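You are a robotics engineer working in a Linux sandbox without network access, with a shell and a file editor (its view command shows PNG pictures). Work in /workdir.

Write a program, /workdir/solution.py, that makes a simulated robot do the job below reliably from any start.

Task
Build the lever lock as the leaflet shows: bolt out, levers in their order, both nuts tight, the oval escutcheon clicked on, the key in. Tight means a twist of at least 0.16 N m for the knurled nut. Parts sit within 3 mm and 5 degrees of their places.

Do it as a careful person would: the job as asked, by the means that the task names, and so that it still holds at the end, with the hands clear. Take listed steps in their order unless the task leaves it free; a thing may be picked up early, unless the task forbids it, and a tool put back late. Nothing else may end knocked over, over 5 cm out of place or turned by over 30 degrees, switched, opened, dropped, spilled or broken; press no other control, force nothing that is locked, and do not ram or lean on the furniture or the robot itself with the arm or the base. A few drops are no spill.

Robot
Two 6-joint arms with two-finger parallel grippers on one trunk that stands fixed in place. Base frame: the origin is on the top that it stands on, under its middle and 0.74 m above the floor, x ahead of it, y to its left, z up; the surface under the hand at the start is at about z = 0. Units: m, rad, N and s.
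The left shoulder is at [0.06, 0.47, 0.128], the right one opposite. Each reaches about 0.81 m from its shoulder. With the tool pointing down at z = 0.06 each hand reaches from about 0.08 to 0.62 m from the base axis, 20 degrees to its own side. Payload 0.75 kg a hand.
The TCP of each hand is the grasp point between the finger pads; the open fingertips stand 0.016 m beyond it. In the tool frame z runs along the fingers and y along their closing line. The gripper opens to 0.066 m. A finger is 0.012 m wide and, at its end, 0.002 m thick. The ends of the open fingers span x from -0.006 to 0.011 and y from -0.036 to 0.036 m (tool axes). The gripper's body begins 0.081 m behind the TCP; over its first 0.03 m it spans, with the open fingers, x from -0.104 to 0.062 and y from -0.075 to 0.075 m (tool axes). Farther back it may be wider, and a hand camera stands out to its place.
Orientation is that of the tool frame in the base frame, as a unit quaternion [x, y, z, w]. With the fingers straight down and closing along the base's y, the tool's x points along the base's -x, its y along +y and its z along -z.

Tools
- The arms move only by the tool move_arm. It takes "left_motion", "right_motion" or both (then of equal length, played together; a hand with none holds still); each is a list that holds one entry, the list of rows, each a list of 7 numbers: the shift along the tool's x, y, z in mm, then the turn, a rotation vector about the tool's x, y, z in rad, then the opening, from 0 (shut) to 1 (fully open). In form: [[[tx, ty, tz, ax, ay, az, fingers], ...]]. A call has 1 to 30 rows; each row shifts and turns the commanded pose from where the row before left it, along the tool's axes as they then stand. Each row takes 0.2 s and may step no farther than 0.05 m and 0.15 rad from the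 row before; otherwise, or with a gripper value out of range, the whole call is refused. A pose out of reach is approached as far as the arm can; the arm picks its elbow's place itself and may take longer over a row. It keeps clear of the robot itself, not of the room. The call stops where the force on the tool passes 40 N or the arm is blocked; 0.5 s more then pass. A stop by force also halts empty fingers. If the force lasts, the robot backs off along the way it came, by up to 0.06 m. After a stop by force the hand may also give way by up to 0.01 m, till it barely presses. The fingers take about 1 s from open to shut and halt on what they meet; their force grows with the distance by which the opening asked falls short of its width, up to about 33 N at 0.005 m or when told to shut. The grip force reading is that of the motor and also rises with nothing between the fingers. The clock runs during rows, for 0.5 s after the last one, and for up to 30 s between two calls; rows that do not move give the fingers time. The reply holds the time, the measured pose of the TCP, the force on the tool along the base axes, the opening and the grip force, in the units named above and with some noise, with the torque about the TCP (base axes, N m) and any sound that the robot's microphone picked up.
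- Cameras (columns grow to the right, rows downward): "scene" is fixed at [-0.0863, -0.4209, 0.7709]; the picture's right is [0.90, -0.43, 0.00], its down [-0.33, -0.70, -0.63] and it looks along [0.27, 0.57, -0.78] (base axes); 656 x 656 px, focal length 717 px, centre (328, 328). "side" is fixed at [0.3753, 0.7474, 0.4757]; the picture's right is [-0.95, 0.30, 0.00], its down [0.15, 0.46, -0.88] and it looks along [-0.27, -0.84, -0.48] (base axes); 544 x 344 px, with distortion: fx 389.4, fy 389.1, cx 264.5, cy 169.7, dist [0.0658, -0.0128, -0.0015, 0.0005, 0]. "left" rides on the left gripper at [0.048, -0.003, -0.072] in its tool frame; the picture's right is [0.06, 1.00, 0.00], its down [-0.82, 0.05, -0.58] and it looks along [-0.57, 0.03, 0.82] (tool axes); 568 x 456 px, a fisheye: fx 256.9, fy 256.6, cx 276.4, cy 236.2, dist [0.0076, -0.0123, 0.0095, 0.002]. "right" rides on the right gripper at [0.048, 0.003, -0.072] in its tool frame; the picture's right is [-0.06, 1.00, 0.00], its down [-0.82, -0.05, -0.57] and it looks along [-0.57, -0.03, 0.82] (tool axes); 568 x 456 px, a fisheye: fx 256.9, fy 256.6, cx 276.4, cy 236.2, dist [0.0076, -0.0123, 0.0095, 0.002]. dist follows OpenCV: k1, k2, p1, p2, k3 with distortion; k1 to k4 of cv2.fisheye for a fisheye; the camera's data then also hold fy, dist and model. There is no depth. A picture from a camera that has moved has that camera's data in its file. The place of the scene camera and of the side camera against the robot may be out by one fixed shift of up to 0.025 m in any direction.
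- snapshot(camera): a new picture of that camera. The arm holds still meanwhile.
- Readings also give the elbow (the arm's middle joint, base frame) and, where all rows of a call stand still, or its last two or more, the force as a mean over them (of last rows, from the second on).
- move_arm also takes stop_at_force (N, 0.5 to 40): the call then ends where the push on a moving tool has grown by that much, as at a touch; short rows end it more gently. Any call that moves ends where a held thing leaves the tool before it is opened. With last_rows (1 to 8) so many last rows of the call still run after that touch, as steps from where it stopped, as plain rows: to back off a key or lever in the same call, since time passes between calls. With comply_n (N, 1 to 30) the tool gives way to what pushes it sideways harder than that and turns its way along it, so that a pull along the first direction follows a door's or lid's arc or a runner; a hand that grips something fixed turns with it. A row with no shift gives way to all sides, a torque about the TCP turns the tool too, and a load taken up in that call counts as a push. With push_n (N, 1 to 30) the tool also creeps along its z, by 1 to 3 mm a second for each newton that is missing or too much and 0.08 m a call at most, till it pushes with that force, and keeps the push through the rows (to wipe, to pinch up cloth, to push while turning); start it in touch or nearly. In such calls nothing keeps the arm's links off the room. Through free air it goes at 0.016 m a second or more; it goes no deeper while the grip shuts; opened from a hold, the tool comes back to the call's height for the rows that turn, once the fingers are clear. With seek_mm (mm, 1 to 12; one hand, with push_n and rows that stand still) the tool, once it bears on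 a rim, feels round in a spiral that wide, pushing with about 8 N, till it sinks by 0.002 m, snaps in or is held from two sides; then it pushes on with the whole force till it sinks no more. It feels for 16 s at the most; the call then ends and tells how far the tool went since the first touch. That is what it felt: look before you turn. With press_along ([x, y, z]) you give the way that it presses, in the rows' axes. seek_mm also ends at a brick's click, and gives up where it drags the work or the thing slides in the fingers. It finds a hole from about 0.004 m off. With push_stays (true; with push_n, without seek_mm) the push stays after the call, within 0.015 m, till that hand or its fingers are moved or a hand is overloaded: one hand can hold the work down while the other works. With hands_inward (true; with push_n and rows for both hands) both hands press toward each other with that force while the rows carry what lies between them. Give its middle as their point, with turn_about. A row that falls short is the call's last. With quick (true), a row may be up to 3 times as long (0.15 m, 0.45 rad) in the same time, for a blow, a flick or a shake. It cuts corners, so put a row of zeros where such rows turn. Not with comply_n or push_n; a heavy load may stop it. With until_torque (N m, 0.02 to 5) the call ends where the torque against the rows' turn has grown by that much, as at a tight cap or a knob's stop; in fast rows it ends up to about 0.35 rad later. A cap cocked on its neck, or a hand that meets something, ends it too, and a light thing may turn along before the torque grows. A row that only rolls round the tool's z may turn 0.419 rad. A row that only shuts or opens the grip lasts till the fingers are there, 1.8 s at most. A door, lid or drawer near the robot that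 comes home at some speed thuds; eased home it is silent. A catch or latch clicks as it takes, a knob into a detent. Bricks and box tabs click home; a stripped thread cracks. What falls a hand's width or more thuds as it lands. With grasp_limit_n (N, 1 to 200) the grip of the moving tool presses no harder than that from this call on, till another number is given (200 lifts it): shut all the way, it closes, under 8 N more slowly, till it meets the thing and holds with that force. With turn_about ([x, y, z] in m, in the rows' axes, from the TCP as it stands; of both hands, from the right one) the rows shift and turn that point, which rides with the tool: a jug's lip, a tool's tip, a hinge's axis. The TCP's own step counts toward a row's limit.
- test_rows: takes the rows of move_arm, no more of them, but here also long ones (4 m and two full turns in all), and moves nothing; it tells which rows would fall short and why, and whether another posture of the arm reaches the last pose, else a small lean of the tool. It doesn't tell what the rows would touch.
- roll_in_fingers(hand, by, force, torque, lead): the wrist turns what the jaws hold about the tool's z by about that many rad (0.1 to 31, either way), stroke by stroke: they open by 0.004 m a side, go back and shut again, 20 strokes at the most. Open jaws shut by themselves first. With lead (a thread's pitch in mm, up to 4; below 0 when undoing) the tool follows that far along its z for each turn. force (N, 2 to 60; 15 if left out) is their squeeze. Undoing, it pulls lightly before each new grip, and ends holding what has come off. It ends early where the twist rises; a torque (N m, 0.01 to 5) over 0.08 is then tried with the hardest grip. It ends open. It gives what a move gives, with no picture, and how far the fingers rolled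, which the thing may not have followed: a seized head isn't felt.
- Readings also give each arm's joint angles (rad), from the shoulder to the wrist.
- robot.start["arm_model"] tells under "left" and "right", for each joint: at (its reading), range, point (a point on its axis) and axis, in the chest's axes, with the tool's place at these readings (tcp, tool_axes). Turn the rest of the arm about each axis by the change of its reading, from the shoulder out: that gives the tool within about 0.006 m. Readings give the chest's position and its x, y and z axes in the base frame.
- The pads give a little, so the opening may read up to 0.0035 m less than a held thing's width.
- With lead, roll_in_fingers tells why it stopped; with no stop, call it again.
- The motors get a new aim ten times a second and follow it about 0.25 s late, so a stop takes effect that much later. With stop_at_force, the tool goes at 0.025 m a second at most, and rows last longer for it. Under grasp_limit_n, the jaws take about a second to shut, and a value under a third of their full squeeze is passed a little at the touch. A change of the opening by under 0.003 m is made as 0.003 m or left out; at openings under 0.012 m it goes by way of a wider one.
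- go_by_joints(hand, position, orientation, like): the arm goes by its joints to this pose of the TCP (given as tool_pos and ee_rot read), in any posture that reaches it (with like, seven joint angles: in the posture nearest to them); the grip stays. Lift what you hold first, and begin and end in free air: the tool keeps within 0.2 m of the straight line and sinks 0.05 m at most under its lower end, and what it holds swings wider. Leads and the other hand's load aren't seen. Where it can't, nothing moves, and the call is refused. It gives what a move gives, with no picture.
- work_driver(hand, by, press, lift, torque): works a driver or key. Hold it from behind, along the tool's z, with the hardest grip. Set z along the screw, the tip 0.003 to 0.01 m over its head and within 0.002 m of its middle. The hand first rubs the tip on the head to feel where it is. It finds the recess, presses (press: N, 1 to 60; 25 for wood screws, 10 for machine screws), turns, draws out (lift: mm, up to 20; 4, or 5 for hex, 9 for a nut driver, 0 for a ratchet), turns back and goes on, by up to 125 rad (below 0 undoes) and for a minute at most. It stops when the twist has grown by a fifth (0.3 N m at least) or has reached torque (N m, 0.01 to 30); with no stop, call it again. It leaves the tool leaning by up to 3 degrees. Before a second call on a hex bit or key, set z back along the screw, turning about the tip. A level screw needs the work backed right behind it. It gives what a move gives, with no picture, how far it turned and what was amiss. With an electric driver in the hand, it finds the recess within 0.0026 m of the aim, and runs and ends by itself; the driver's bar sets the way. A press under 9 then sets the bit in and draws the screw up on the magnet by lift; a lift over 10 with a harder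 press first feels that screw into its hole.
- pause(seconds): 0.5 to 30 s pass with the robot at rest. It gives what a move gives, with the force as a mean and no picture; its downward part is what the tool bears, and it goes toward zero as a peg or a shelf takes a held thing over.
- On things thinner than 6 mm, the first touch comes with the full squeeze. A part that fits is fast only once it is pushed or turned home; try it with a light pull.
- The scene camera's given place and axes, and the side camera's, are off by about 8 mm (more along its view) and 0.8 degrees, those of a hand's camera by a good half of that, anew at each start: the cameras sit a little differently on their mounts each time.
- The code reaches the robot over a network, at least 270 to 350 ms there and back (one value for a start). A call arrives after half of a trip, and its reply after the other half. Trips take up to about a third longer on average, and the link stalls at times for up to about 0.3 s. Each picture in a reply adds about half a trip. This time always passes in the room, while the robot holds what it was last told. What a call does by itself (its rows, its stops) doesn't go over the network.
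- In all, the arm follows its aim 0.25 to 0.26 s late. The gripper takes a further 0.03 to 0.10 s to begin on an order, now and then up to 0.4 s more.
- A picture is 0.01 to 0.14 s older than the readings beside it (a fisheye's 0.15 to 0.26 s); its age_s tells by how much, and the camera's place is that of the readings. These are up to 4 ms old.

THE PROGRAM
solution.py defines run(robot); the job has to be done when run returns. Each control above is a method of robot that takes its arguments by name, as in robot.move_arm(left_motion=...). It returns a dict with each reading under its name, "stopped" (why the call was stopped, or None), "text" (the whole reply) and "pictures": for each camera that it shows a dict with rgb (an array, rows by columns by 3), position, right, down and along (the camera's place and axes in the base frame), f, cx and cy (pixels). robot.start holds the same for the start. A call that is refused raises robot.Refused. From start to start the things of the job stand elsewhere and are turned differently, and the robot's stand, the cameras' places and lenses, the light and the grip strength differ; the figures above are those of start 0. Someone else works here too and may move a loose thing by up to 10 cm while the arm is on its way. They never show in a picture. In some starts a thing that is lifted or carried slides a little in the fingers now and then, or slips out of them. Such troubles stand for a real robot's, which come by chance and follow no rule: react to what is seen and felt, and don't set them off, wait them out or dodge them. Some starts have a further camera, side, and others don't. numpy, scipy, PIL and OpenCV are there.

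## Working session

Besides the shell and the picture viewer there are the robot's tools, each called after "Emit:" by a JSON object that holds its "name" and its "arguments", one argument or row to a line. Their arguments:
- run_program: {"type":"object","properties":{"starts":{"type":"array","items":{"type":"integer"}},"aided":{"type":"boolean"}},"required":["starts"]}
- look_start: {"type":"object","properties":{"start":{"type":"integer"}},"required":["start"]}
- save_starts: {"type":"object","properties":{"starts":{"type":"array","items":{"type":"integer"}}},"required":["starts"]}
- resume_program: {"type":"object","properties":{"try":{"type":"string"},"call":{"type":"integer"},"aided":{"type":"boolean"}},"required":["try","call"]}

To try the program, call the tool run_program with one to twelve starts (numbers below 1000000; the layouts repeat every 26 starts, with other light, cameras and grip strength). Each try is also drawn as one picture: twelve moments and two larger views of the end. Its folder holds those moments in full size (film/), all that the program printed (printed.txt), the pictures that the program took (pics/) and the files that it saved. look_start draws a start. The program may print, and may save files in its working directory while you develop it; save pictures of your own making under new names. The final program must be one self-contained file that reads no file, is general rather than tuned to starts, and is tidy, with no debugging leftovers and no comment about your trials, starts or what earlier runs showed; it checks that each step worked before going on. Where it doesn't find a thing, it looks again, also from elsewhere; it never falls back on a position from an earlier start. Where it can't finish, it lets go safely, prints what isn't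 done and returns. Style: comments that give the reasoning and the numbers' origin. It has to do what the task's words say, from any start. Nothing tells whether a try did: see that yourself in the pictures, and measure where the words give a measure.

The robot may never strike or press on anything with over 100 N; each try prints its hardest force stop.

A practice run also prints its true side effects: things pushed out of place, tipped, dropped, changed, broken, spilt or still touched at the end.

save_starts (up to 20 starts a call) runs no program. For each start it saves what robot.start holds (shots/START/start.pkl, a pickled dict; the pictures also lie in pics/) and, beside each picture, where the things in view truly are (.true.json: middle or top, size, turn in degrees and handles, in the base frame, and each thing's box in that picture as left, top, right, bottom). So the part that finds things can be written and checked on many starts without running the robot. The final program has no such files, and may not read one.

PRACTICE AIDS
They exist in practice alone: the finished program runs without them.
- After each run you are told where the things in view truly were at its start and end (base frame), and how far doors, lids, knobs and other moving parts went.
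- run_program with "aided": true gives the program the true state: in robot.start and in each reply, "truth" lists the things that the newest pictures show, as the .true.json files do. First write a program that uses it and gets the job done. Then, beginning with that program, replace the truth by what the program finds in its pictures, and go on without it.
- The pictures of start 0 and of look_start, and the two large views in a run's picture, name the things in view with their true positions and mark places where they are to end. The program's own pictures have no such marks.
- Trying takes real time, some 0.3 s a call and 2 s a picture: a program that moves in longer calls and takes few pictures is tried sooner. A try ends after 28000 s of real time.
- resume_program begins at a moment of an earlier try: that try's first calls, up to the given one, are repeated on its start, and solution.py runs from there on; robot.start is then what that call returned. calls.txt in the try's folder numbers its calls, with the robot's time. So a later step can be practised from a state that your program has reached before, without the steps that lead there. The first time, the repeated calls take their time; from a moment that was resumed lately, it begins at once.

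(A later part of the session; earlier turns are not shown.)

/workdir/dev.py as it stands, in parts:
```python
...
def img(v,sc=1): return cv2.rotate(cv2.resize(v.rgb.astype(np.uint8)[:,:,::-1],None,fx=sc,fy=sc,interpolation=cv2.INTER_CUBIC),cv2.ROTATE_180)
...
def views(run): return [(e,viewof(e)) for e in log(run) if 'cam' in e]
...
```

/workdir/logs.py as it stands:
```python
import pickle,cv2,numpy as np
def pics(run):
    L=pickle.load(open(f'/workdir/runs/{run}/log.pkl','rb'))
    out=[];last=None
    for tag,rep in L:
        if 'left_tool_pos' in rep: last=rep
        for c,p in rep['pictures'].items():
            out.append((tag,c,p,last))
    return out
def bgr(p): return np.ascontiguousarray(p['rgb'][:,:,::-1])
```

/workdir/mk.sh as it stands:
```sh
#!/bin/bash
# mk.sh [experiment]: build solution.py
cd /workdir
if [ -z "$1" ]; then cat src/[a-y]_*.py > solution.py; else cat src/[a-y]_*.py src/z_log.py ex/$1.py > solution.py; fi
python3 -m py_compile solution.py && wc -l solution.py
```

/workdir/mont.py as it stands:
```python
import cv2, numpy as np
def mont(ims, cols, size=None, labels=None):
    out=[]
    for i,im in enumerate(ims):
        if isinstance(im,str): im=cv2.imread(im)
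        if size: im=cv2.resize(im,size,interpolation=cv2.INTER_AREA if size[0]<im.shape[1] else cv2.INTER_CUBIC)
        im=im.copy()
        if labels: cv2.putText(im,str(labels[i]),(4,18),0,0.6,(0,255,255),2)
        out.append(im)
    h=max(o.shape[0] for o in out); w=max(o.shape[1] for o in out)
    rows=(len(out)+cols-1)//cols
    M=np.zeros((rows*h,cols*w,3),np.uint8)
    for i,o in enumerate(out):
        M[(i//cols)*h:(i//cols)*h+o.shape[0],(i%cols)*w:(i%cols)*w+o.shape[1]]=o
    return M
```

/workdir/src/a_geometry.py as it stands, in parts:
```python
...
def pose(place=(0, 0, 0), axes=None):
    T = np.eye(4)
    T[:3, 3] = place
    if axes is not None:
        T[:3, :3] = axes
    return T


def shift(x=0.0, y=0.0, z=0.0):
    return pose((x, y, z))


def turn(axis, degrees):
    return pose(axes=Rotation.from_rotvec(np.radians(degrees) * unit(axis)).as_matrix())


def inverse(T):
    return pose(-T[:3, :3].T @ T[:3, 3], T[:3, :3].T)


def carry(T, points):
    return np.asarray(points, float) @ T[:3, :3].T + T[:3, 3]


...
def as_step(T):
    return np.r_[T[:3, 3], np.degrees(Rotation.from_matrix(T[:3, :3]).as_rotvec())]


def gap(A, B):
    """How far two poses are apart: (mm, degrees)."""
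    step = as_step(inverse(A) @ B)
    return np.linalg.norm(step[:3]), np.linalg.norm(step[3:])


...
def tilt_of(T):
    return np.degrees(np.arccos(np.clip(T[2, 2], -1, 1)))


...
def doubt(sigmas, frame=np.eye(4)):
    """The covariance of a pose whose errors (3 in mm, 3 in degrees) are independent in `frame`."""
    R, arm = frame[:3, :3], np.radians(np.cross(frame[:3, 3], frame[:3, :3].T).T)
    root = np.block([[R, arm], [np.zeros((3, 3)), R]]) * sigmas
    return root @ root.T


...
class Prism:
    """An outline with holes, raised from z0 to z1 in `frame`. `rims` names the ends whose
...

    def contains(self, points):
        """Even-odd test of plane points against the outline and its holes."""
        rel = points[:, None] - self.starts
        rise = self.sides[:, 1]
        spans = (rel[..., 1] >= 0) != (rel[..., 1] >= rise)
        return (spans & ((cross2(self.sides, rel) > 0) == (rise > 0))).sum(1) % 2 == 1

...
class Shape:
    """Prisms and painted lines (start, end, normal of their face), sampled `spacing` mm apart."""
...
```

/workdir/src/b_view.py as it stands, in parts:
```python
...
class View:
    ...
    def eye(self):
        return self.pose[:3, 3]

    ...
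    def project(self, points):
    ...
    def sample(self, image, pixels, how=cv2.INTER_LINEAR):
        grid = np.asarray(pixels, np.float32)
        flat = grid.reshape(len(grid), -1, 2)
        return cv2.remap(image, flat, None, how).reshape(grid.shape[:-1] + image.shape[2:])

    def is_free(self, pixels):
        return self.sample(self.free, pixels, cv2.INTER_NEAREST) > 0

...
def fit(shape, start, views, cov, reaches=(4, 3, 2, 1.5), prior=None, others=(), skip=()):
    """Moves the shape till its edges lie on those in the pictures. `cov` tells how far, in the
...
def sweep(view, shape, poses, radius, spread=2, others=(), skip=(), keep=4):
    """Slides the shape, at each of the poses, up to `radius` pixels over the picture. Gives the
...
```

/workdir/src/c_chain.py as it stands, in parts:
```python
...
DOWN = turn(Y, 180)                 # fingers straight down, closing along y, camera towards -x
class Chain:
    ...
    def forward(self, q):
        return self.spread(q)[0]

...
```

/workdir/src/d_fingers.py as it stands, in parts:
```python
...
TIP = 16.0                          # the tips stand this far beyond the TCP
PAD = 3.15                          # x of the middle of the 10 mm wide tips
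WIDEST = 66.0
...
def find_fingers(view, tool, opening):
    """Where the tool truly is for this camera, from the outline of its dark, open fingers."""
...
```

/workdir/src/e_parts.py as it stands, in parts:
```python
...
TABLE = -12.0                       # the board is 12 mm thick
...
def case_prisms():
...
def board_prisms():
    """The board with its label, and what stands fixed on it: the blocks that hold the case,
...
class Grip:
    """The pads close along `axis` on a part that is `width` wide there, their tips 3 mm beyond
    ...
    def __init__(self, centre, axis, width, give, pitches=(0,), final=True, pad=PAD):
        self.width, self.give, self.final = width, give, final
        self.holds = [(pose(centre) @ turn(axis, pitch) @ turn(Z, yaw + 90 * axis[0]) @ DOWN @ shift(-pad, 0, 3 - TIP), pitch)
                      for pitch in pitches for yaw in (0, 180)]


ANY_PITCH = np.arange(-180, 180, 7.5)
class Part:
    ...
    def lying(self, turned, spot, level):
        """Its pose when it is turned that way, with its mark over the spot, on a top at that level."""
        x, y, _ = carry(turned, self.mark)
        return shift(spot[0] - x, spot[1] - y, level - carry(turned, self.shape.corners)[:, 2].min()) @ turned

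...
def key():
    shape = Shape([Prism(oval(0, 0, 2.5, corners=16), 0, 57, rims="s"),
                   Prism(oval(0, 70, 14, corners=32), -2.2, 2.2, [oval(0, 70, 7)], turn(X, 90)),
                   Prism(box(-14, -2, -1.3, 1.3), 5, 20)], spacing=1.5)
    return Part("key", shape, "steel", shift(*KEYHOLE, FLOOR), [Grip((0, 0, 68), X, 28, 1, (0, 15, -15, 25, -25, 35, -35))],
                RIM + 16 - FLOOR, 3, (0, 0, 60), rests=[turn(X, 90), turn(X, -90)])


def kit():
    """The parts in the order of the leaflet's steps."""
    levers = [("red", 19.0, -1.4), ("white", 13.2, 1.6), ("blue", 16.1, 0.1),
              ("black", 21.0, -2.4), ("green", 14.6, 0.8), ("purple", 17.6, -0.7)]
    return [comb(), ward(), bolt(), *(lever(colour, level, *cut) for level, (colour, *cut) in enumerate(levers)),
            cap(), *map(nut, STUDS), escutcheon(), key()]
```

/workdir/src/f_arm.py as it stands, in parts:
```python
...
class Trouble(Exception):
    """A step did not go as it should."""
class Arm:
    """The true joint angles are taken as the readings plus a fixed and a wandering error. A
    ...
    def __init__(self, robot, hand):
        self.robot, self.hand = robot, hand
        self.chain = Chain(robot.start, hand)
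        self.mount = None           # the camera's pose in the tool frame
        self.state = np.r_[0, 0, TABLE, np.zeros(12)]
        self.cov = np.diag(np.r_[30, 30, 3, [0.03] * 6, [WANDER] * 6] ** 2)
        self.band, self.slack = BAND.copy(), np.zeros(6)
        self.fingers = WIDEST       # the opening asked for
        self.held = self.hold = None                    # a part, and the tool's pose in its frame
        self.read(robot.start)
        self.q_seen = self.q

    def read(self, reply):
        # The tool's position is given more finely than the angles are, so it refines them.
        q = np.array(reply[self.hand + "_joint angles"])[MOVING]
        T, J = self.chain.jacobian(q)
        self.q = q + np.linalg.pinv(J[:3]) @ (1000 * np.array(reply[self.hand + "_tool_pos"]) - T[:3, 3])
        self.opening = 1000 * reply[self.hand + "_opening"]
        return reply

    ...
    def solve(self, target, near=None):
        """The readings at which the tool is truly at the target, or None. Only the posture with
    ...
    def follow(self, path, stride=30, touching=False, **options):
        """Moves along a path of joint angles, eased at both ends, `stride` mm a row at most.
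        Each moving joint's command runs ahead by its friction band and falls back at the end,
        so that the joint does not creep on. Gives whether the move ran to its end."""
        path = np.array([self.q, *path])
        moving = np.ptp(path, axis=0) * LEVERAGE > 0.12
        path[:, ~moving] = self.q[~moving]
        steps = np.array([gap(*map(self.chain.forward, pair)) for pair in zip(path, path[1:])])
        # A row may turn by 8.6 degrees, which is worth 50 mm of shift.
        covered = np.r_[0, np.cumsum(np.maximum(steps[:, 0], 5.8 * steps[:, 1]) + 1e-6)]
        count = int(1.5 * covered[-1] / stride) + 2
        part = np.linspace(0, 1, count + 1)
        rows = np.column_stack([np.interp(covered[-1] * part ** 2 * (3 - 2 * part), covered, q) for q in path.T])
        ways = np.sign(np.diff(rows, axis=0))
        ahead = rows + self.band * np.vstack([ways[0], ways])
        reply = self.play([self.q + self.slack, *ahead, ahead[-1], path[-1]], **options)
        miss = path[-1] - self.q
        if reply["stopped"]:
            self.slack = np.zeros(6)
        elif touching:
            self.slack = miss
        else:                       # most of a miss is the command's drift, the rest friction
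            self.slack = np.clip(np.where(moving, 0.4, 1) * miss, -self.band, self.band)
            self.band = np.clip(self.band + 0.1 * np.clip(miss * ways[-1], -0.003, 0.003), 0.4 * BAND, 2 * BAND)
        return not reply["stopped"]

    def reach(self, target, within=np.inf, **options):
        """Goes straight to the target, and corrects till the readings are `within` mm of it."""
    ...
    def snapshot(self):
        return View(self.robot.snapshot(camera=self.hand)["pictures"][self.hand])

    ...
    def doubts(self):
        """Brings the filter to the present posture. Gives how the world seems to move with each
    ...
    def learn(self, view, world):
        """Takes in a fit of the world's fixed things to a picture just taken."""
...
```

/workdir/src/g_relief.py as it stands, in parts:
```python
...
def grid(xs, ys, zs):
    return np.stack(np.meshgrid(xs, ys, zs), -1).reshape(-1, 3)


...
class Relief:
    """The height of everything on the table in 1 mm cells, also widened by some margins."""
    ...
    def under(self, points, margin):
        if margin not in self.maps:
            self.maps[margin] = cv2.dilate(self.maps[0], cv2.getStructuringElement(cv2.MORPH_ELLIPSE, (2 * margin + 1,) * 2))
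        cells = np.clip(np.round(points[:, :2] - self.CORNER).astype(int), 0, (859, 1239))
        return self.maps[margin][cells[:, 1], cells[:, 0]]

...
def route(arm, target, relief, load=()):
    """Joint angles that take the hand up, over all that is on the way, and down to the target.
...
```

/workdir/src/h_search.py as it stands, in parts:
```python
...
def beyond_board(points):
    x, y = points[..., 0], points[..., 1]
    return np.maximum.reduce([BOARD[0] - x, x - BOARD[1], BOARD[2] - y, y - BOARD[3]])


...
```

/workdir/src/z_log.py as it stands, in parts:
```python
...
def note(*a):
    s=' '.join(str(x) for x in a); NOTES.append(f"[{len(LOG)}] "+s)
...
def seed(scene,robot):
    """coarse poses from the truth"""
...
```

```bash
cd /workdir && mv src/j_handling.py src/l_handling.py && mv src/i_planning.py src/k_planning.py && mv src/h_scene.py src/j_scene.py && ls src && cat > t.py <<'E'
from dev import *
V=views('013_start4')
for e,v in V: print(e['hand'],v.eye,e.get('close'))
cv2.imwrite('v/a.png',mont([img(v,0.8) for e,v in V[:9]],3))
E
python3 t.py; ls runs; ls shots | head -3; cat shots/4/pics/*scene.true.json | head -60
```

```text
a_geometry.py
b_view.py
c_chain.py
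d_fingers.py
e_parts.py
f_arm.py
g_relief.py
h_search.py
j_scene.py
k_planning.py
l_handling.py
z_log.py
left [-45.67  -6.61 255.73] None
left [-92.03   1.56 249.03] None
left [-103.08  165.87  255.5 ] None
left [ -6.52 182.7  246.84] None
left [ 95.57 163.19 250.34] None
left [ 97.49 -17.19 250.52] None
right [   1.86 -359.95  277.  ] None
right [  62.12 -185.2   247.13] None
right [  83.89 -305.16  247.19] None
right [ -86.   -304.6   248.05] None
right [ -87.6 -185.   247. ] None
003_start4
004_start0
005_start2
006_start13
007_start0
008_start0
009_start0
009_start13
010_start0
011_start9
012_start9
013_start0
013_start1
013_start2
013_start3
013_start4
013_start5
014_start10
014_start13
014_start14
014_start15
014_start18
014_start19
014_start20
014_start21
014_start28
014_start29
014_start30
014_start6
0
1
10
{"time_s": 0.0, "things": [{"name": "lock bolt", "centre": [0.406, -0.014, 0.018], "size": [0.117, 0.026, 0.026], "yaw": -89.0, "tilt": 31, "foot_top_z": [0.0, 0.036], "box": [390, 252, 472, 274]}, {"name": "red-tipped lever", "centre": [0.328, 0.276, 0.023], "size": [0.07, 0.033, 0.002], "yaw": -90.0, "tilt": 0, "foot_top_z": [0.022, 0.024], "box": [200, 292, 251, 315]}, {"name": "white-tipped lever", "centre": [0.181, 0.276, 0.023], "size": [0.07, 0.027, 0.002], "yaw": -90.0, "tilt": 0, "foot_top_z": [0.022, 0.024], "box": [189, 396, 244, 417]}, {"name": "blue-tipped lever", "centre": [0.254, 0.381, 0.023], "size": [0.07, 0.03, 0.002], "yaw": -90.0, "tilt": 0, "foot_top_z": [0.022, 0.024], "box": [117, 340, 170, 363]}, {"name": "black-tipped lever", "centre": [0.327, 0.381, 0.023], "size": [0.07, 0.035, 0.002], "yaw": -90.0, "tilt": 0, "foot_top_z": [0.022, 0.024], "box": [124, 290, 176, 315]}, {"name": "green-tipped lever", "centre": [0.18, 0.381, 0.023], "size":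 [0.07, 0.028, 0.002], "yaw": -90.0, "tilt": 0, "foot_top_z": [0.022, 0.024], "box": [109, 394, 164, 416]}, {"name": "purple-tipped lever", "centre": [0.253, 0.276, 0.023], "size": [0.07, 0.032, 0.002], "yaw": -90.0, "tilt": 0, "foot_top_z": [0.022, 0.024], "box": [195, 342, 248, 366]}, {"name": "spring comb", "centre": [0.403, 0.345, 0.01], "size": [0.044, 0.007, 0.019], "yaw": -94.0, "tilt": 0, "foot_top_z": [0.0, 0.019], "box": [167, 252, 200, 265]}, {"name": "ward block", "centre": [0.106, 0.325, 0.015], "size": [0.048, 0.022, 0.016], "yaw": -144.0, "tilt": 18, "foot_top_z": [0.0, 0.031], "box": [157, 443, 193, 484]}, {"name": "lock cap", "centre": [0.258, -0.013, 0.019], "size": [0.124, 0.1, 0.015], "yaw": 88.0, "tilt": 0, "foot_top_z": [0.012, 0.027], "box": [388, 323, 480, 397]}, {"name": "six-lever key", "centre": [0.183, -0.12, 0.054], "size": [0.005, 0.028, 0.084], "yaw": -90.0, "tilt": 2, "foot_top_z": [0.012, 0.097], "box": [518, 390, 535, 419]}, {"name": "knurled nut", "centre": [0.274, -0.203, 0.007], "size": [0.024, 0.024, 0.014], "yaw": 25.0, "tilt": 180, "foot_top_z": [0.0, 0.014], "box": [561, 345, 580, 363]}, {"name": "knurled nut", "centre": [0.421, -0.136, 0.007], "size": [0.024, 0.024, 0.014], "yaw": -28.0, "tilt": 180, "foot_top_z": [0.0, 0.014]}, {"name": "oval escutcheon", "centre": [0.155, -0.005, 0.024], "size": [0.033, 0.056, 0.003], "yaw": 0.0, "tilt": 0, "foot_top_z": [0.022, 0.025], "box": [409, 419, 452, 444]}, {"name": "lever lock case", "centre": [0.261, 0.13, 0.03], "size": [0.124, 0.1, 0.036], "yaw": -90.0, "tilt": 0, "foot_top_z": [0.012, 0.048], "box": [282, 313, 376, 391]}, {"name": "lock kit board", "centre": [0.255, 0.13, 0.019], "size": [0.6, 0.27, 0.038], "yaw": -90.0, "tilt": 0, "foot_top_z": [0.0, 0.038], "box": [97, 265, 557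, 465]}]}
```

View /workdir/v/a.png

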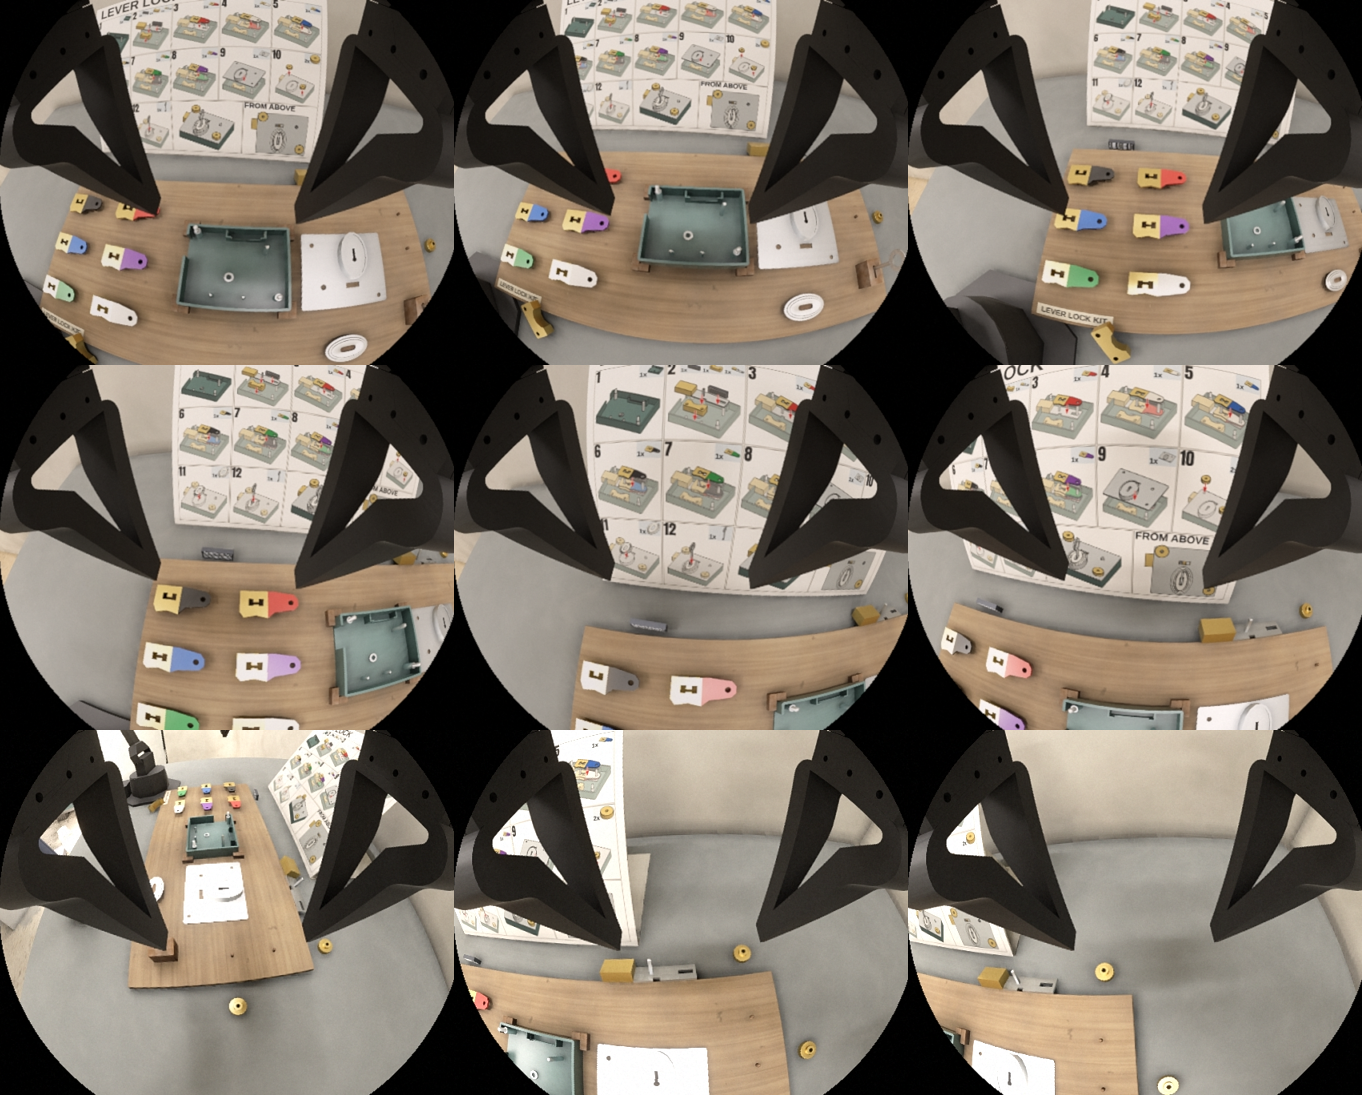

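View /workdir/start0/pics/000_scene.png

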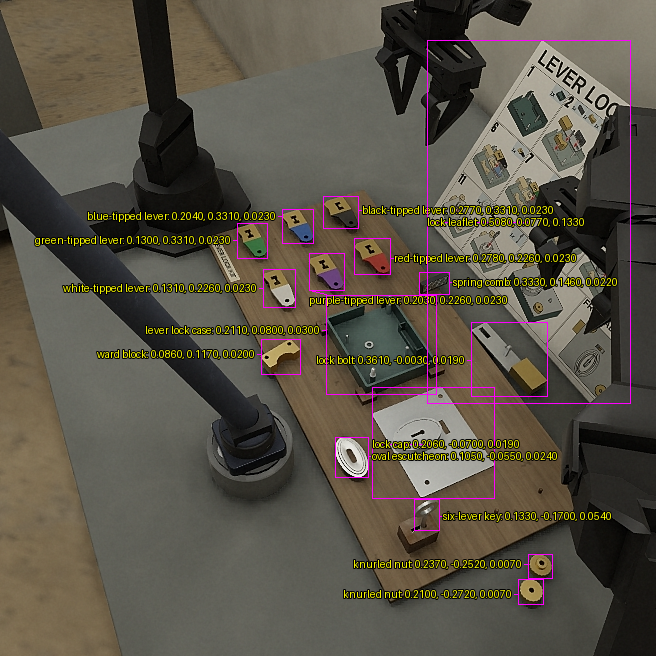

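```bash
cd /workdir && python3 - <<'E'
import re
p='src/f_arm.py'; s=open(p).read()
s=s.replace("""        else:                       # most of a miss is the command's drift, the rest friction
            self.slack = np.clip(np.where(moving, 0.4, 1) * miss, -self.band, self.band)
""","""        else:                       # a long move's miss is mostly the command's drift, a short one's friction
            friction = np.interp(covered[-1], (3, 30), (0.65, 0.25))
            self.slack = np.clip(np.where(moving, friction, 1) * miss, -self.band, self.band)
""")
open(p,'w').write(s)
E
cat > src/k_planning.py <<'E'

# --------------------------------------------------------------------------------------
# Planning: how to take a part, and where to set it down if it has to be taken anew
# --------------------------------------------------------------------------------------

LOOK = 45                           # the hand looks at a part from this far above its grip
STEEPEST = 54                       # leaning more, the hand's camera would be on the table

# Places on the board and the table where a part may be set down if nothing else lies there.
STAGES = [(-5, -105), (-10, -150), (20, -200), (90, -150), (90, -90), (90, -20), (90, 40), (-95, -60), (-95, 0),
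          (-95, 60), (31, 190), (-44, 190), (60, -345), (-20, -345), (-175, 60), (60, 340)]


def upward(tool):
    """The way off a part: as straight up as the pads allow. One mm of height."""
    way = Z - tool[2, 1] * tool[:3, 1]
    return way / way[2]


def above(tool, height):
    return pose(height * upward(tool)) @ tool


def lean_of(tool):
    return 180 - tilt_of(tool)


def strain(arm, tool, height):
    """A cost for the arm's posture at the tool's pose and that high over it; infinite out of reach."""
    q = arm.solve(tool)
    high = None if q is None else arm.solve(above(tool, height), q)
    if high is None or abs(high[5] - q[5]) > 1:
        return np.inf
    return 10 * max(0.7 - high[2], 0) + 10 * max(0.5 - q[4], 0) + 10 * max(abs(q[5]) - 2.8, 0) + lean_of(tool) / 30


class Take:
    """A way to take a part: `hold` is the tool's pose in the frame of the part once that has
    been turned by `alike`; `put` is where the part is set down, or None if it goes to its seat."""

    def __init__(self, arm, grip, alike, hold, opening, cost):
        self.arm, self.grip, self.alike, self.hold, self.opening, self.cost = arm, grip, alike, hold, opening, cost
        self.put = None


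def takes(arm, part, at, relief, rest=None):
    """The ways, best first, in which the arm can take the part at that pose without touching
    anything else, so that it can then be seated or, with `rest`, be set down that way."""
    found = []
    # A round part is taken with level pads; of its turns, every second one is enough.
    is_round = len(part.alike) > 2
    alikes = part.alike[::2] if is_round and abs(at[2, 2]) > 0.95 else part.alike
    for grip in (grip for grip in part.grips if grip.final or rest is not None):
        for hold in (hold for hold in grip.holds if rest is None or lean_of(rest @ hold) < STEEPEST):
            for alike in alikes:
                tool = at @ alike @ hold
                if lean_of(tool) > STEEPEST or abs(tool[2, 1]) > (0.14 if is_round else 0.6):
                    continue
                for spare in (16, 10, 5, 3):
                    openings = (grip.width - 2, min(grip.width + spare, WIDEST))
                    rise = max(relief.rise(tool, openings, 1) + 0.7, 0)
                    if rise <= grip.give:
                        tool = above(tool, rise)
                        cost = strain(arm, tool, LOOK) + 8 / spare + rise / 3 + 1.5 * (relief.rise(tool, openings, 4) > 0)
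                        found.append(Take(arm, grip, alike, inverse(at @ alike) @ tool, openings[1], cost))
                        break
    return sorted((take for take in found if take.cost < np.inf), key=lambda take: take.cost)


def seating(arm, part, hold, width, relief):
    """The best (cost, seat, height of letting go) for a part that is held that way."""
    options = [(np.inf, part.seat, 0)]
    for alike in part.alike:
        tool = part.seat @ alike @ hold
        drop = max(relief.rise(tool, (width - 3, width + 3)) + 0.3, 0)
        if drop <= part.drop + 1 and lean_of(tool) < STEEPEST:
            # The nearer the camera is to the part's origin, its hole or tip, the better it guides.
            far = np.linalg.norm((hold @ arm.mount)[:3, 3])
            options.append((strain(arm, tool, part.entry + 10) + drop / 3 + far / 15, part.seat @ alike, min(drop, part.drop)))
    return min(options, key=lambda option: option[0])


def setting(arm, put, hold, width, relief):
    """A cost for setting a part down at `put` that is held that way."""
    tool = put @ hold
    drop = max(relief.rise(tool, (width - 3, min(width + 10, WIDEST)), 3) + 0.3, 0)
    return strain(arm, tool, 25) + drop if drop < 2 else np.inf


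def stages(part, rest, relief):
    """The poses at which the part can lie on bare, level ground with room round it."""
    for spot in STAGES:
        on_board = beyond_board(np.array(spot)) < 0
        level = 0 if on_board else TABLE
        for yaw in range(0, 360, 30):
            put = part.lying(turn(Z, yaw) @ rest, spot, level)
            corners = carry(put, part.shape.corners)
            if relief.under(corners, 12).max() <= level and (not on_board or beyond_board(corners).max() < -8):
                yield put


def plan_direct(arm, part, at, relief, tries=8):
    """The best way for the arm to take the part from that pose straight to its seat, or None."""
    options = takes(arm, part, at, relief)[:tries]
    for take in options:
        take.cost += seating(arm, part, take.hold, take.grip.width, relief)[0]
    return min((take for take in options if take.cost < np.inf), key=lambda take: take.cost, default=None)


def plan_staging(scene, part, rest, relief):
    """The best way to set the part down in that rest, at a place from which it can go on."""
    upright = tilt_of(rest) < 45
    firsts = [take for arm in scene.arms for take in takes(arm, part, part.pose, relief, rest)[:5]]
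    best, known = None, {}
    for put in stages(part, rest, relief) if firsts else ():
        cost, take = min(((take.cost + setting(take.arm, put, take.hold, take.grip.width, relief), take)
                          for take in firsts), key=lambda option: option[0])
        if cost >= (best[0] if best else np.inf):
            continue
        # An upright round part is the same at any turn, so its place alone tells what can follow.
        key = np.round(put[:3, 3] if upright and len(part.alike) > 2 else put, 1).tobytes()
        if key not in known:
            nexts = [plan_direct(scene.left, part, put, relief, 1)] if upright else \
                    [take for arm in scene.arms for take in takes(arm, part, put, relief, np.eye(4))]
            known[key] = min((take.cost for take in nexts if take), default=np.inf)
        if cost + known[key] < (best[0] if best else np.inf):
            best = cost + known[key], take, put
    if best:
        best[1].put = best[2]
        return best[1]


def plan(scene, part):
    """The next take. The left hand seats every part. One that it cannot reach, or that lies the
    wrong way, is first set down elsewhere; leaning from one side to the other in between, a
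    hand turns it by up to a quarter turn. Where even that fails, it is moved as it lies."""
    relief = scene.relief(part)
    take = plan_direct(scene.left, part, part.pose, relief)
    for rest in sorted(part.rests, key=tilt_of):
        take = take or plan_staging(scene, part, rest, relief)
    if take is None:
        raise Trouble("no way to take the " + part.name)
    return take
E
python3 - <<'E'
p='/workdir/src/e_parts.py'; s=open(p).read()
s=s.replace("""        self.holds = [(pose(centre) @ turn(axis, pitch) @ turn(Z, yaw + 90 * axis[0]) @ DOWN @ shift(-pad, 0, 3 - TIP), pitch)
""","""        self.holds = [pose(centre) @ turn(axis, pitch) @ turn(Z, yaw + 90 * axis[0]) @ DOWN @ shift(-pad, 0, 3 - TIP)
""")
s=s.replace("[Grip((0, 0, 68), X, 28, 1, (0, 15, -15, 25, -25, 35, -35))]","[Grip((0, 0, 70), X, 28, 4, ANY_PITCH)]")
open(p,'w').write(s)
E
cat > src/j_scene.py <<'E'

# --------------------------------------------------------------------------------------
# The scene: what is known of the table, and how the hand cameras keep it up to date
# --------------------------------------------------------------------------------------

# Hand poses in the base frame from which the case is looked for, and at which a hand waits.
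STATIONS = {"left": [(260, 130, 200, 0), (300, 200, 230, -50), (230, 60, 250, 0)],
            "right": [(270, -180, 220, 90), (220, -130, 240, 70), (330, -130, 240, 110)]}
PARKS = {"left": (320, 430, 200), "right": (320, -430, 200)}

# The robot's own pole and shoulders, as round steps: place in the base frame, radius, height.
STANDS = [((0, 0), 52, 45), ((0, 0), 33, 92), ((0, 0), 20, 900),
          *(((60, y), radius, height) for y in (470, -470) for radius, height in [(112, -4), (66, 70), (45, 170)])]


def downward(x, y, z, yaw=0, pitch=0):
    return shift(x, y, z) @ turn(Z, yaw) @ turn(Y, pitch) @ DOWN


class Scene:
    def __init__(self, robot):
        self.robot = robot
        self.arms = self.left, self.right = Arm(robot, "left"), Arm(robot, "right")
        self.parts = kit()
        self.world = Shape(case_prisms() + board_prisms())
        self.leaflet = None         # its foot's middle and direction
        self.parked = set()

    def things(self, but=None):
        return [(part.shape, part.pose) for part in self.parts if part.pose is not None and part is not but]

    def ground(self):
        """The heights of the table, of the robot's pole and shoulders, and of the leaflet."""
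        ground = np.full(Relief.CELLS.shape[:2], TABLE, np.float32)
        for place, radius, height in STANDS:
            cv2.circle(ground, tuple(int(c) for c in self.left.state[:2] + place - Relief.CORNER), radius, height, -1)
        if self.leaflet is not None:
            x, y, yaw = self.leaflet
            behind, along = ((Relief.CELLS - (x, y)) @ turn(Z, yaw)[:2, :2]).transpose(2, 0, 1)
            ground = np.maximum(ground, np.where(np.abs(along) < 220, TABLE + np.minimum(behind * 265 / 193, 270), TABLE))
        return ground.astype(np.float32)

    def relief(self, but=None):
        return Relief(self.ground(), [(self.world, np.eye(4))] + self.things(but))

    def park(self, arm):
        if arm not in self.parked:
            target = pose(arm.state[:3]) @ downward(*PARKS[arm.hand])
            if arm.mount is None:   # it starts high above everything
                arm.reach(target)
            else:
                self.move(arm, target)
            self.parked.add(arm)

    def use(self, arm):
        """Only one hand at a time is over the board."""
        self.park(self.right if arm is self.left else self.left)
        self.parked.discard(arm)

    def move(self, arm, target):
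        self.carry_along(arm)
        load = carry(inverse(arm.hold), arm.held.shape.points[::3]) if arm.held else ()
        path = route(arm, target, self.relief(arm.held), load)
        if path is None:
            raise Trouble("no clear way for the %s hand" % arm.hand)
        if not arm.follow(path):
            raise Trouble("the %s hand was stopped on its way" % arm.hand)

    def travel(self, arm, target):
        self.use(arm)
        self.move(arm, target)

    def find_case(self, arm):
        """First bearings for an arm: its fingers tell how its camera sits, the case where it is."""
        self.use(arm)
        best = 0
        for station in STATIONS[arm.hand]:
            arm.reach(pose(arm.state[:3]) @ downward(*station))
            view = arm.snapshot()
            fingers = find_fingers(view, arm.chain.forward(arm.q), arm.opening)
            if fingers.support > best:
                best, arm.mount = fingers.support, inverse(fingers.pose) @ view.pose
            if best < 0.85 and station != STATIONS[arm.hand][-1]:
                continue
            # The case is the one large blue-green thing on the table.
            spots = grid(np.arange(50, 480, 4), np.arange(-250, 400, 4), [24]).reshape(-1, 108, 3) + arm.state[:3]
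            pixels = arm.place(view).project(spots)
            red, green, _ = view.sample(view.smoothed, pixels).transpose(2, 0, 1)
            teal = np.clip((green - red) / (green + red + 20), -0.1, 0.2) * view.is_free(pixels)
            teal = cv2.blur(teal, (23, 29)) - cv2.blur(teal, (41, 47))
            arm.state[:2] -= spots.reshape(-1, 3)[teal.argmax(), :2]
            view.pose = arm.tool @ arm.mount
            case = Shape(case_prisms())
            guesses = sweep(view, case, [shift(z=z) @ turn(Z, a) for z in (-15, 0, 15) for a in range(-8, 9, 2)], 36, 3)
            cov = arm.doubts()[1]
            found = max((fit(self.world, T @ shift(*nudge), [view], cov, (8, 6, 4, 3, 2, 1.5), np.eye(4))
                         for _, T in guesses for nudge in ((0, 0), (3, 3), (-3, -3))), key=lambda f: f.support)
            if found.support > 0.55:
                arm.learn(view, found)
                return view
        raise Trouble("the case was not found")

    def look(self, arm):
        """A picture from where the hand is; the case and the board in it tell where that is."""
        view = arm.place(arm.snapshot())
        self.carry_along(arm)
        found = fit(self.world, np.eye(4), [view], arm.doubts()[1], (6, 4, 3, 2, 1.5), others=self.things())
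        if found.support > 0.4:
            arm.learn(view, found)
            self.carry_along(arm)
        return view

    def carry_along(self, arm):
        if arm.held:
            arm.held.pose = arm.tool @ inverse(arm.hold)

    def track(self, part, view, guess, sigmas, radius=12):
        """Fits a part near where it is expected; `sigmas` tell how near, in the world's axes."""
        others, middle = self.things(part), pose(part.shape.middle)
        cov = doubt(sigmas, middle @ pose(axes=guess[:3, :3].T))
        turns = [guess @ middle @ turn(guess[2, :3], a * sigmas[5]) @ inverse(middle) for a in (-1, 0, 1)]
        starts = [guess] + [T for _, T in sweep(view, part.shape, turns, radius, others=others, keep=2)]
        return max((fit(part.shape, T, [view], cov, prior=guess, others=others) for T in starts), key=lambda f: f.support)

    def fix(self, part):
        """Makes a seated part one of the fixed things by which the hands take their bearings."""
        self.world = Shape(self.world.prisms + [prism.moved(part.pose) for prism in part.shape.prisms])
        part.pose = None
E
python3 - <<'E'
p='/workdir/src/a_geometry.py'; s=open(p).read()
s=s.replace('''    def contains(self, points):''','''    def moved(self, T):
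        return Prism(self.rings[0], self.z0, self.z1, self.rings[1:], T @ self.frame, self.rims, self.tag, self.sparse)

    def contains(self, points):''')
open(p,'w').write(s)
E
cat > src/l_handling.py <<'E'

# --------------------------------------------------------------------------------------
# Handling
# --------------------------------------------------------------------------------------

# How far a part may be from where it is expected: mm along and degrees about x, y and z.
AT_REST = (5, 5, 2, 2, 2, 6)
IN_HAND = (1.5, 1.5, 1.5, 3, 3, 3)


class Lost(Trouble):
    """A part is not where it was thought to be."""


def check_hand(scene, arm):
    """Sees how the part sits in the fingers; gives how far it has moved in them (mm, degrees)."""
    part = arm.held
    if arm.opening < arm.width - 5:
        raise Lost("the %s slipped out" % part.name)
    view = scene.look(arm)
    found = scene.track(part, view, part.pose, IN_HAND, 6)
    moved = gap(part.pose, found.pose)
    part.pose, arm.hold = found.pose, inverse(found.pose) @ arm.tool
    return moved


def pick(scene, part, take):
    arm = take.arm
    part.pose = part.pose @ take.alike
    arm.fingers = take.opening
    for _ in range(3):
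        scene.travel(arm, above(part.pose @ take.hold, LOOK))
        found = scene.track(part, scene.look(arm), part.pose, AT_REST, 24)
        moved = gap(part.pose, found.pose)
        part.pose = found.pose
        if moved[0] < 8 and moved[1] < 8:
            break
    arm.reach(above(part.pose @ take.hold, 12), 1.5)
    part.pose = scene.track(part, scene.look(arm), part.pose, IN_HAND, 8).pose
    tool = part.pose @ take.hold
    arm.reach(tool, 0.8, stride=6)
    arm.grip(0)
    arm.held, arm.hold, arm.width = part, inverse(part.pose) @ arm.tool, take.grip.width
    arm.reach(above(tool, 35 if part.name == "key" else 20), stride=8)
    check_hand(scene, arm)


def let_go(scene, arm, spare):
    scene.carry_along(arm)
    arm.grip(arm.width + spare)
    arm.held = None
    arm.reach(above(arm.tool, 35), stride=10)
    arm.grip(WIDEST)


def set_down(scene, arm, put):
    part = arm.held
    scene.travel(arm, above(put @ arm.hold, 12))
    check_hand(scene, arm)
    tool = put @ arm.hold
    arm.reach(above(tool, 4), 1.0)
    arm.reach(above(tool, max(scene.relief(part).rise(tool, (arm.width - 3, arm.width + 10)), -1)), stride=3, touching=True)
    let_go(scene, arm, 10)
    part.pose = scene.track(part, scene.look(arm), put, AT_REST, 24).pose


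def wiggle(arm, at):
    """Rubs the part round the pose `at`, so that its holes find their pins."""
    path = []
    for a in np.linspace(0, 6 * np.pi, 28):
        size = np.sin(a / 6) ** 2 + 0.4 * (0 < a < 18)
        path.append(arm.solve(at @ shift(size * np.cos(a), size * np.sin(a)) @ turn(Z, 0.7 * size * np.sin(0.6 * a)) @ arm.hold, arm.q))
    if all(q is not None for q in path):
        arm.follow(path, stride=1.3, touching=True)


def align(scene, arm, hover):
    """Brings the held part to the pose over its seat, as exactly as friction allows."""
    part = arm.held
    for _ in range(4):
        arm.reach(hover @ arm.hold, 0.5)
        check_hand(scene, arm)
        off = as_step(inverse(hover) @ part.pose)
        if np.hypot(*off[:2]) < 0.5 and np.abs(off[3:]).max() < 0.7:
            return


def sink(scene, arm, seat, height):
    """Lowers the held part to that height over its seat; tells whether it got there."""
    part, aim = arm.held, shift(z=height) @ seat
    arm.reach(aim @ arm.hold, stride=4, touching=True)
    for tries_left in (2, 1, 0):
        check_hand(scene, arm)
        off = as_step(inverse(aim) @ part.pose)
        if off[2] < 1.5 and np.hypot(*off[3:5]) < 3:
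            return True
        if tries_left:
            wiggle(arm, shift(z=-1.5) @ aim)
    return False


def lead_in(scene, arm):
    """Takes the held part over its pins or into its hole, down to where it is let go."""
    part = arm.held
    cost, seat, drop = seating(arm, part, arm.hold, arm.width, scene.relief(part))
    if cost == np.inf:
        raise Trouble("the %s cannot be seated as it is held" % part.name)
    hover = shift(z=part.entry + 3) @ seat
    scene.travel(arm, shift(z=5) @ hover @ arm.hold)
    check_hand(scene, arm)
    if part.name == "nut":
        drop = part.entry - 2
    heights = [h for h in (part.entry - 7, part.entry - 16) if h > drop + 3] + [drop]
    for _ in range(5):
        align(scene, arm, hover)
        if all(sink(scene, arm, seat, height) for height in heights):
            return seat
        arm.reach(shift(z=hover[2, 3] - part.pose[2, 3]) @ arm.tool, stride=6)
        check_hand(scene, arm)
    raise Trouble("the %s does not go in" % part.name)


def insert(scene, arm):
    part = arm.held
    seat = lead_in(scene, arm)
    let_go(scene, arm, 3)
    part.pose, part.seated = scene.track(part, scene.look(arm), seat, IN_HAND, 6).pose, True
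E
python3 - <<'E'
p='/workdir/src/f_arm.py'; s=open(p).read()
s=s.replace("""        self.held = self.hold = None                    # a part, and the tool's pose in its frame
""","""        self.held = self.hold = self.width = None       # a part, the tool's pose in its frame, its width
""")
open(p,'w').write(s)
E
cat > ex/e3.py <<'E'
def fetch(scene,part):
    for _ in range(4):
        t=time.time(); take=plan(scene,part)
        note('take',take.arm.hand,f'{take.cost:.1f}',as_step(take.hold),take.opening,None if take.put is None else as_step(take.put),f'{time.time()-t:.1f}s')
        pick(scene,part,take)
        if take.put is None: return take.arm
        set_down(scene,take.arm,take.put)
def tell(rep): note('TEXT',rep['text'][:700].replace('\n',' | '))
def work(robot):
    scene=Scene(robot); L,R=scene.left,scene.right
    scene.find_case(R); scene.look(R); L.state[:3]=R.state[:3]; scene.leaflet=(185,0,0)
    scene.find_case(L); seed(scene,robot)
    cap,n1,n2,esc,key=scene.parts[9:]
    CTX['tag']='cap'; note('===== cap')
    insert(scene,fetch(scene,cap)); scene.fix(cap)
    for n in (n1,):
        CTX['tag']='nut'; note('===== nut')
        fetch(scene,n); seat=lead_in(scene,L)
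        for by in (3.14,6.28,6.28,12,12,25,25):
            rep=L.read(robot.roll_in_fingers(hand='left',by=by,force=15,lead=1.0,torque=0.25)); tell(rep)
            L.held=None; L.fingers=L.opening; note('tool',as_step(inverse(seat)@L.tool))
            n.pose=scene.track(n,scene.look(L),shift(z=L.tool[2,3]-(seat@L.hold)[2,3])@seat,IN_HAND).pose
            note([ (t['centre'],t['yaw'],t['tilt']) for t in CTX['truth'] if t['name']=='knurled nut'])
            if rep['stopped']: break
        L.slack=np.zeros(6); L.reach(above(L.tool,35),stride=10); L.grip(WIDEST); scene.look(L)
    CTX['tag']='esc'; note('===== esc')
    insert(scene,fetch(scene,esc))
    L.fingers=19; T=esc.seat@shift(z=3)@DOWN@shift(-PAD,0,-TIP)
    scene.travel(L,above(T,15)); scene.look(L); L.reach(above(T,2),0.8)
    for f in (6,12,18,24):
        rep=L.read(robot.move_arm(left_motion=[[[0,0,0,0,0,0,19/66]]*8],push_n=f)); tell(rep); note('tool',as_step(inverse(T)@L.tool))
        if 'click' in rep['text']: break
    L.slack=np.zeros(6)
    for _ in range(4):
        L.reach(above(T,30),stride=15)
    L.grip(WIDEST); scene.track(esc,scene.look(L),esc.seat,IN_HAND)
    CTX['tag']='key'; note('===== key')
    insert(scene,fetch(scene,key))
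    scene.park(L)
E
./mk.sh e3; python3 - <<'E'
import json,glob
for s in (8,9,11,12,16,17):
    d={}
    for f in glob.glob(f'/workdir/shots/{s}/pics/*.true.json'):
        for t in json.load(open(f))['things']:
            d[(t['name'],tuple(t['centre']))]=t
    print(s,[(n[:9],c,t['tilt']) for (n,c),t in d.items() if n in('knurled nut','six-lever key','lock leaflet','lever lock case')])
E
```

```text
1533 solution.py
8 [('six-lever', (0.183, -0.12, 0.054), 2), ('knurled n', (0.439, -0.121, 0.007), 0), ('knurled n', (0.283, -0.143, 0.019), 0), ('lever loc', (0.261, 0.13, 0.03), 0)]
9 [('six-lever', (0.183, -0.12, 0.054), 2), ('knurled n', (0.247, -0.144, 0.019), 0), ('knurled n', (0.416, -0.117, 0.007), 0), ('lock leaf', (0.539, 0.182, 0.133), 0), ('lever loc', (0.261, 0.13, 0.03), 0)]
11 [('six-lever', (0.133, -0.17, 0.054), 2), ('knurled n', (0.201, -0.184, 0.019), 0), ('knurled n', (0.316, -0.162, 0.019), 0), ('lock leaf', (0.524, 0.044, 0.133), 0), ('lever loc', (0.211, 0.08, 0.03), 0)]
12 [('six-lever', (0.183, -0.12, 0.054), 2), ('knurled n', (0.378, -0.139, 0.019), 0), ('knurled n', (0.296, -0.166, 0.019), 0), ('lever loc', (0.261, 0.13, 0.03), 0)]
16 [('six-lever', (0.183, -0.12, 0.054), 2), ('knurled n', (0.424, -0.122, 0.007), 0), ('knurled n', (0.376, -0.127, 0.019), 0), ('lever loc', (0.261, 0.13, 0.03), 0)]
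17 [('six-lever', (0.183, -0.12, 0.054), 2), ('knurled n', (0.248, -0.22, 0.007), 0), ('knurled n', (0.293, -0.111, 0.019), 0), ('lever loc', (0.261, 0.13, 0.03), 0)]
```

Emit:
{"name": "run_program", "arguments": {
  "starts": [9,11,12],
  "aided": true
}}

```text
start 9: the program ran to its end; ended at 704 s after 230 calls; force stops 0; side effects: none; picture: runs/015_start9/film.png
truly, at the start (base frame, m): lock bolt middle [0.355, -0.002, 0.025], turned -90.0 degrees; red-tipped lever middle [0.328, 0.276, 0.023], turned -90.0 degrees; white-tipped lever middle [0.181, 0.276, 0.023], turned -90.0 degrees; blue-tipped lever middle [0.254, 0.381, 0.023], turned -90.0 degrees; black-tipped lever middle [0.327, 0.381, 0.023], turned -90.0 degrees; green-tipped lever middle [0.18, 0.381, 0.023], turned -90.0 degrees; purple-tipped lever middle [0.253, 0.276, 0.023], turned -90.0 degrees; spring comb middle [0.379, 0.226, 0.022], turned -37.0 degrees; ward block middle [0.127, 0.295, 0.02], turned 89.0 degrees; lock cap middle [0.256, -0.02, 0.019], turned -90.0 degrees; six-lever key middle [0.183, -0.12, 0.054], turned -90.0 degrees; knurled nut middle [0.247, -0.144, 0.019], turned -118.0 degrees; knurled nut middle [0.416, -0.117, 0.007], turned -161.0 degrees; oval escutcheon middle [0.155, -0.005, 0.024], turned 0.0 degrees; lock leaflet middle [0.539, 0.182, 0.133], turned -83.0 degrees; lever lock case middle [0.261, 0.13, 0.03], turned -90.0 degrees
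truly, at the end (base frame, m): lock bolt middle [0.355, -0.003, 0.025], turned -90.0 degrees; red-tipped lever middle [0.328, 0.276, 0.023], turned -90.0 degrees; white-tipped lever middle [0.181, 0.276, 0.023], turned -90.0 degrees; blue-tipped lever middle [0.254, 0.381, 0.023], turned -90.0 degrees; black-tipped lever middle [0.327, 0.381, 0.023], turned -90.0 degrees; green-tipped lever middle [0.18, 0.381, 0.023], turned -90.0 degrees; purple-tipped lever middle [0.253, 0.276, 0.023], turned -90.0 degrees; spring comb middle [0.379, 0.226, 0.022], turned -37.0 degrees; ward block middle [0.127, 0.295, 0.02], turned 89.0 degrees; lock cap middle [0.261, 0.129, 0.042], turned -90.0 degrees; six-lever key middle [0.25, 0.137, 0.057], turned -90.0 degrees; knurled nut middle [0.302, 0.179, 0.044], turned -164.0 degrees; knurled nut middle [0.416, -0.117, 0.007], turned -161.0 degrees; oval escutcheon middle [0.244, 0.137, 0.05], turned 89.0 degrees; lock leaflet middle [0.539, 0.182, 0.133], turned -83.0 degrees; lever lock case middle [0.261, 0.13, 0.03], turned -90.0 degrees
calls 230 secs 917

start 11: the program ran to its end; ended at 767 s after 260 calls; force stops 0; side effects: none; picture: runs/015_start11/film.png
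truly, at the start (base frame, m): lock bolt middle [0.305, -0.053, 0.025], turned -90.0 degrees; red-tipped lever middle [0.278, 0.226, 0.023], turned -90.0 degrees; white-tipped lever middle [0.131, 0.226, 0.023], turned -90.0 degrees; blue-tipped lever middle [0.204, 0.331, 0.023], turned -90.0 degrees; black-tipped lever middle [0.277, 0.331, 0.023], turned -90.0 degrees; green-tipped lever middle [0.13, 0.331, 0.023], turned -90.0 degrees; purple-tipped lever middle [0.203, 0.226, 0.023], turned -90.0 degrees; spring comb middle [0.382, 0.078, 0.01], turned 44.0 degrees; ward block middle [0.113, 0.106, 0.02], turned 74.0 degrees; lock cap middle [0.206, -0.07, 0.019], turned -90.0 degrees; six-lever key middle [0.133, -0.17, 0.054], turned -90.0 degrees; knurled nut middle [0.201, -0.184, 0.019], turned -3.0 degrees; knurled nut middle [0.316, -0.162, 0.019], turned -146.0 degrees; oval escutcheon middle [0.105, -0.055, 0.024], turned 0.0 degrees; lock leaflet middle [0.524, 0.044, 0.133], turned -90.0 degrees; lever lock case middle [0.211, 0.08, 0.03], turned -90.0 degrees
truly, at the end (base frame, m): lock bolt middle [0.305, -0.053, 0.025], turned -90.0 degrees; red-tipped lever middle [0.278, 0.226, 0.023], turned -90.0 degrees; white-tipped lever middle [0.131, 0.226, 0.023], turned -90.0 degrees; blue-tipped lever middle [0.204, 0.331, 0.023], turned -90.0 degrees; black-tipped lever middle [0.277, 0.331, 0.023], turned -90.0 degrees; green-tipped lever middle [0.13, 0.331, 0.023], turned -90.0 degrees; purple-tipped lever middle [0.203, 0.226, 0.023], turned -90.0 degrees; spring comb middle [0.382, 0.078, 0.01], turned 44.0 degrees; ward block middle [0.113, 0.106, 0.02], turned 74.0 degrees; lock cap middle [0.211, 0.08, 0.042], turned -90.0 degrees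; six-lever key middle [0.2, 0.088, 0.057], turned -87.0 degrees; knurled nut middle [0.253, 0.129, 0.044], turned -21.0 degrees; knurled nut middle [0.316, -0.162, 0.019], turned -146.0 degrees; oval escutcheon middle [0.195, 0.088, 0.051], turned -90.0 degrees; lever lock case middle [0.212, 0.08, 0.03], turned -90.0 degrees; lock kit board middle [0.205, 0.08, 0.019], turned -90.0 degrees
calls 260 secs 1059

start 12: the program ran to its end; ended at 785 s after 254 calls; force stops 0; side effects: none; picture: runs/015_start12/film.png
truly, at the start (base frame, m): lock bolt middle [0.38, -0.044, 0.025], turned 57.0 degrees; red-tipped lever middle [0.328, 0.276, 0.023], turned -90.0 degrees; white-tipped lever middle [0.181, 0.276, 0.023], turned -90.0 degrees; blue-tipped lever middle [0.254, 0.381, 0.023], turned -90.0 degrees; black-tipped lever middle [0.327, 0.381, 0.023], turned -90.0 degrees; green-tipped lever middle [0.18, 0.381, 0.023], turned -90.0 degrees; purple-tipped lever middle [0.253, 0.276, 0.023], turned -90.0 degrees; spring comb middle [0.369, 0.177, 0.022], turned -70.0 degrees; ward block middle [0.165, -0.077, 0.02], turned -115.0 degrees; lock cap middle [0.256, -0.02, 0.019], turned -90.0 degrees; six-lever key middle [0.183, -0.12, 0.054], turned -90.0 degrees; knurled nut middle [0.378, -0.139, 0.019], turned -102.0 degrees; knurled nut middle [0.296, -0.166, 0.019], turned -29.0 degrees; oval escutcheon middle [0.155, -0.005, 0.024], turned 0.0 degrees; lever lock case middle [0.261, 0.13, 0.03], turned -90.0 degrees; lock kit board middle [0.255, 0.13, 0.019], turned -90.0 degrees
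truly, at the end (base frame, m): lock bolt middle [0.38, -0.044, 0.025], turned 57.0 degrees; red-tipped lever middle [0.328, 0.276, 0.023], turned -90.0 degrees; white-tipped lever middle [0.181, 0.276, 0.023], turned -90.0 degrees; blue-tipped lever middle [0.254, 0.381, 0.023], turned -90.0 degrees; black-tipped lever middle [0.327, 0.381, 0.023], turned -90.0 degrees; green-tipped lever middle [0.18, 0.381, 0.023], turned -90.0 degrees; purple-tipped lever middle [0.253, 0.276, 0.023], turned -90.0 degrees; spring comb middle [0.369, 0.177, 0.022], turned -70.0 degrees; ward block middle [0.165, -0.077, 0.02], turned -115.0 degrees; lock cap middle [0.261, 0.13, 0.042], turned -90.0 degrees; six-lever key middle [0.25, 0.138, 0.057], turned -90.0 degrees; knurled nut middle [0.302, 0.179, 0.044], turned -30.0 degrees; knurled nut middle [0.296, -0.166, 0.019], turned -29.0 degrees; oval escutcheon middle [0.245, 0.138, 0.05], turned -90.0 degrees; lock leaflet middle [0.555, 0.199, 0.133], turned -93.0 degrees; lever lock case middle [0.261, 0.13, 0.03], turned -90.0 degrees
calls 254 secs 1093
```

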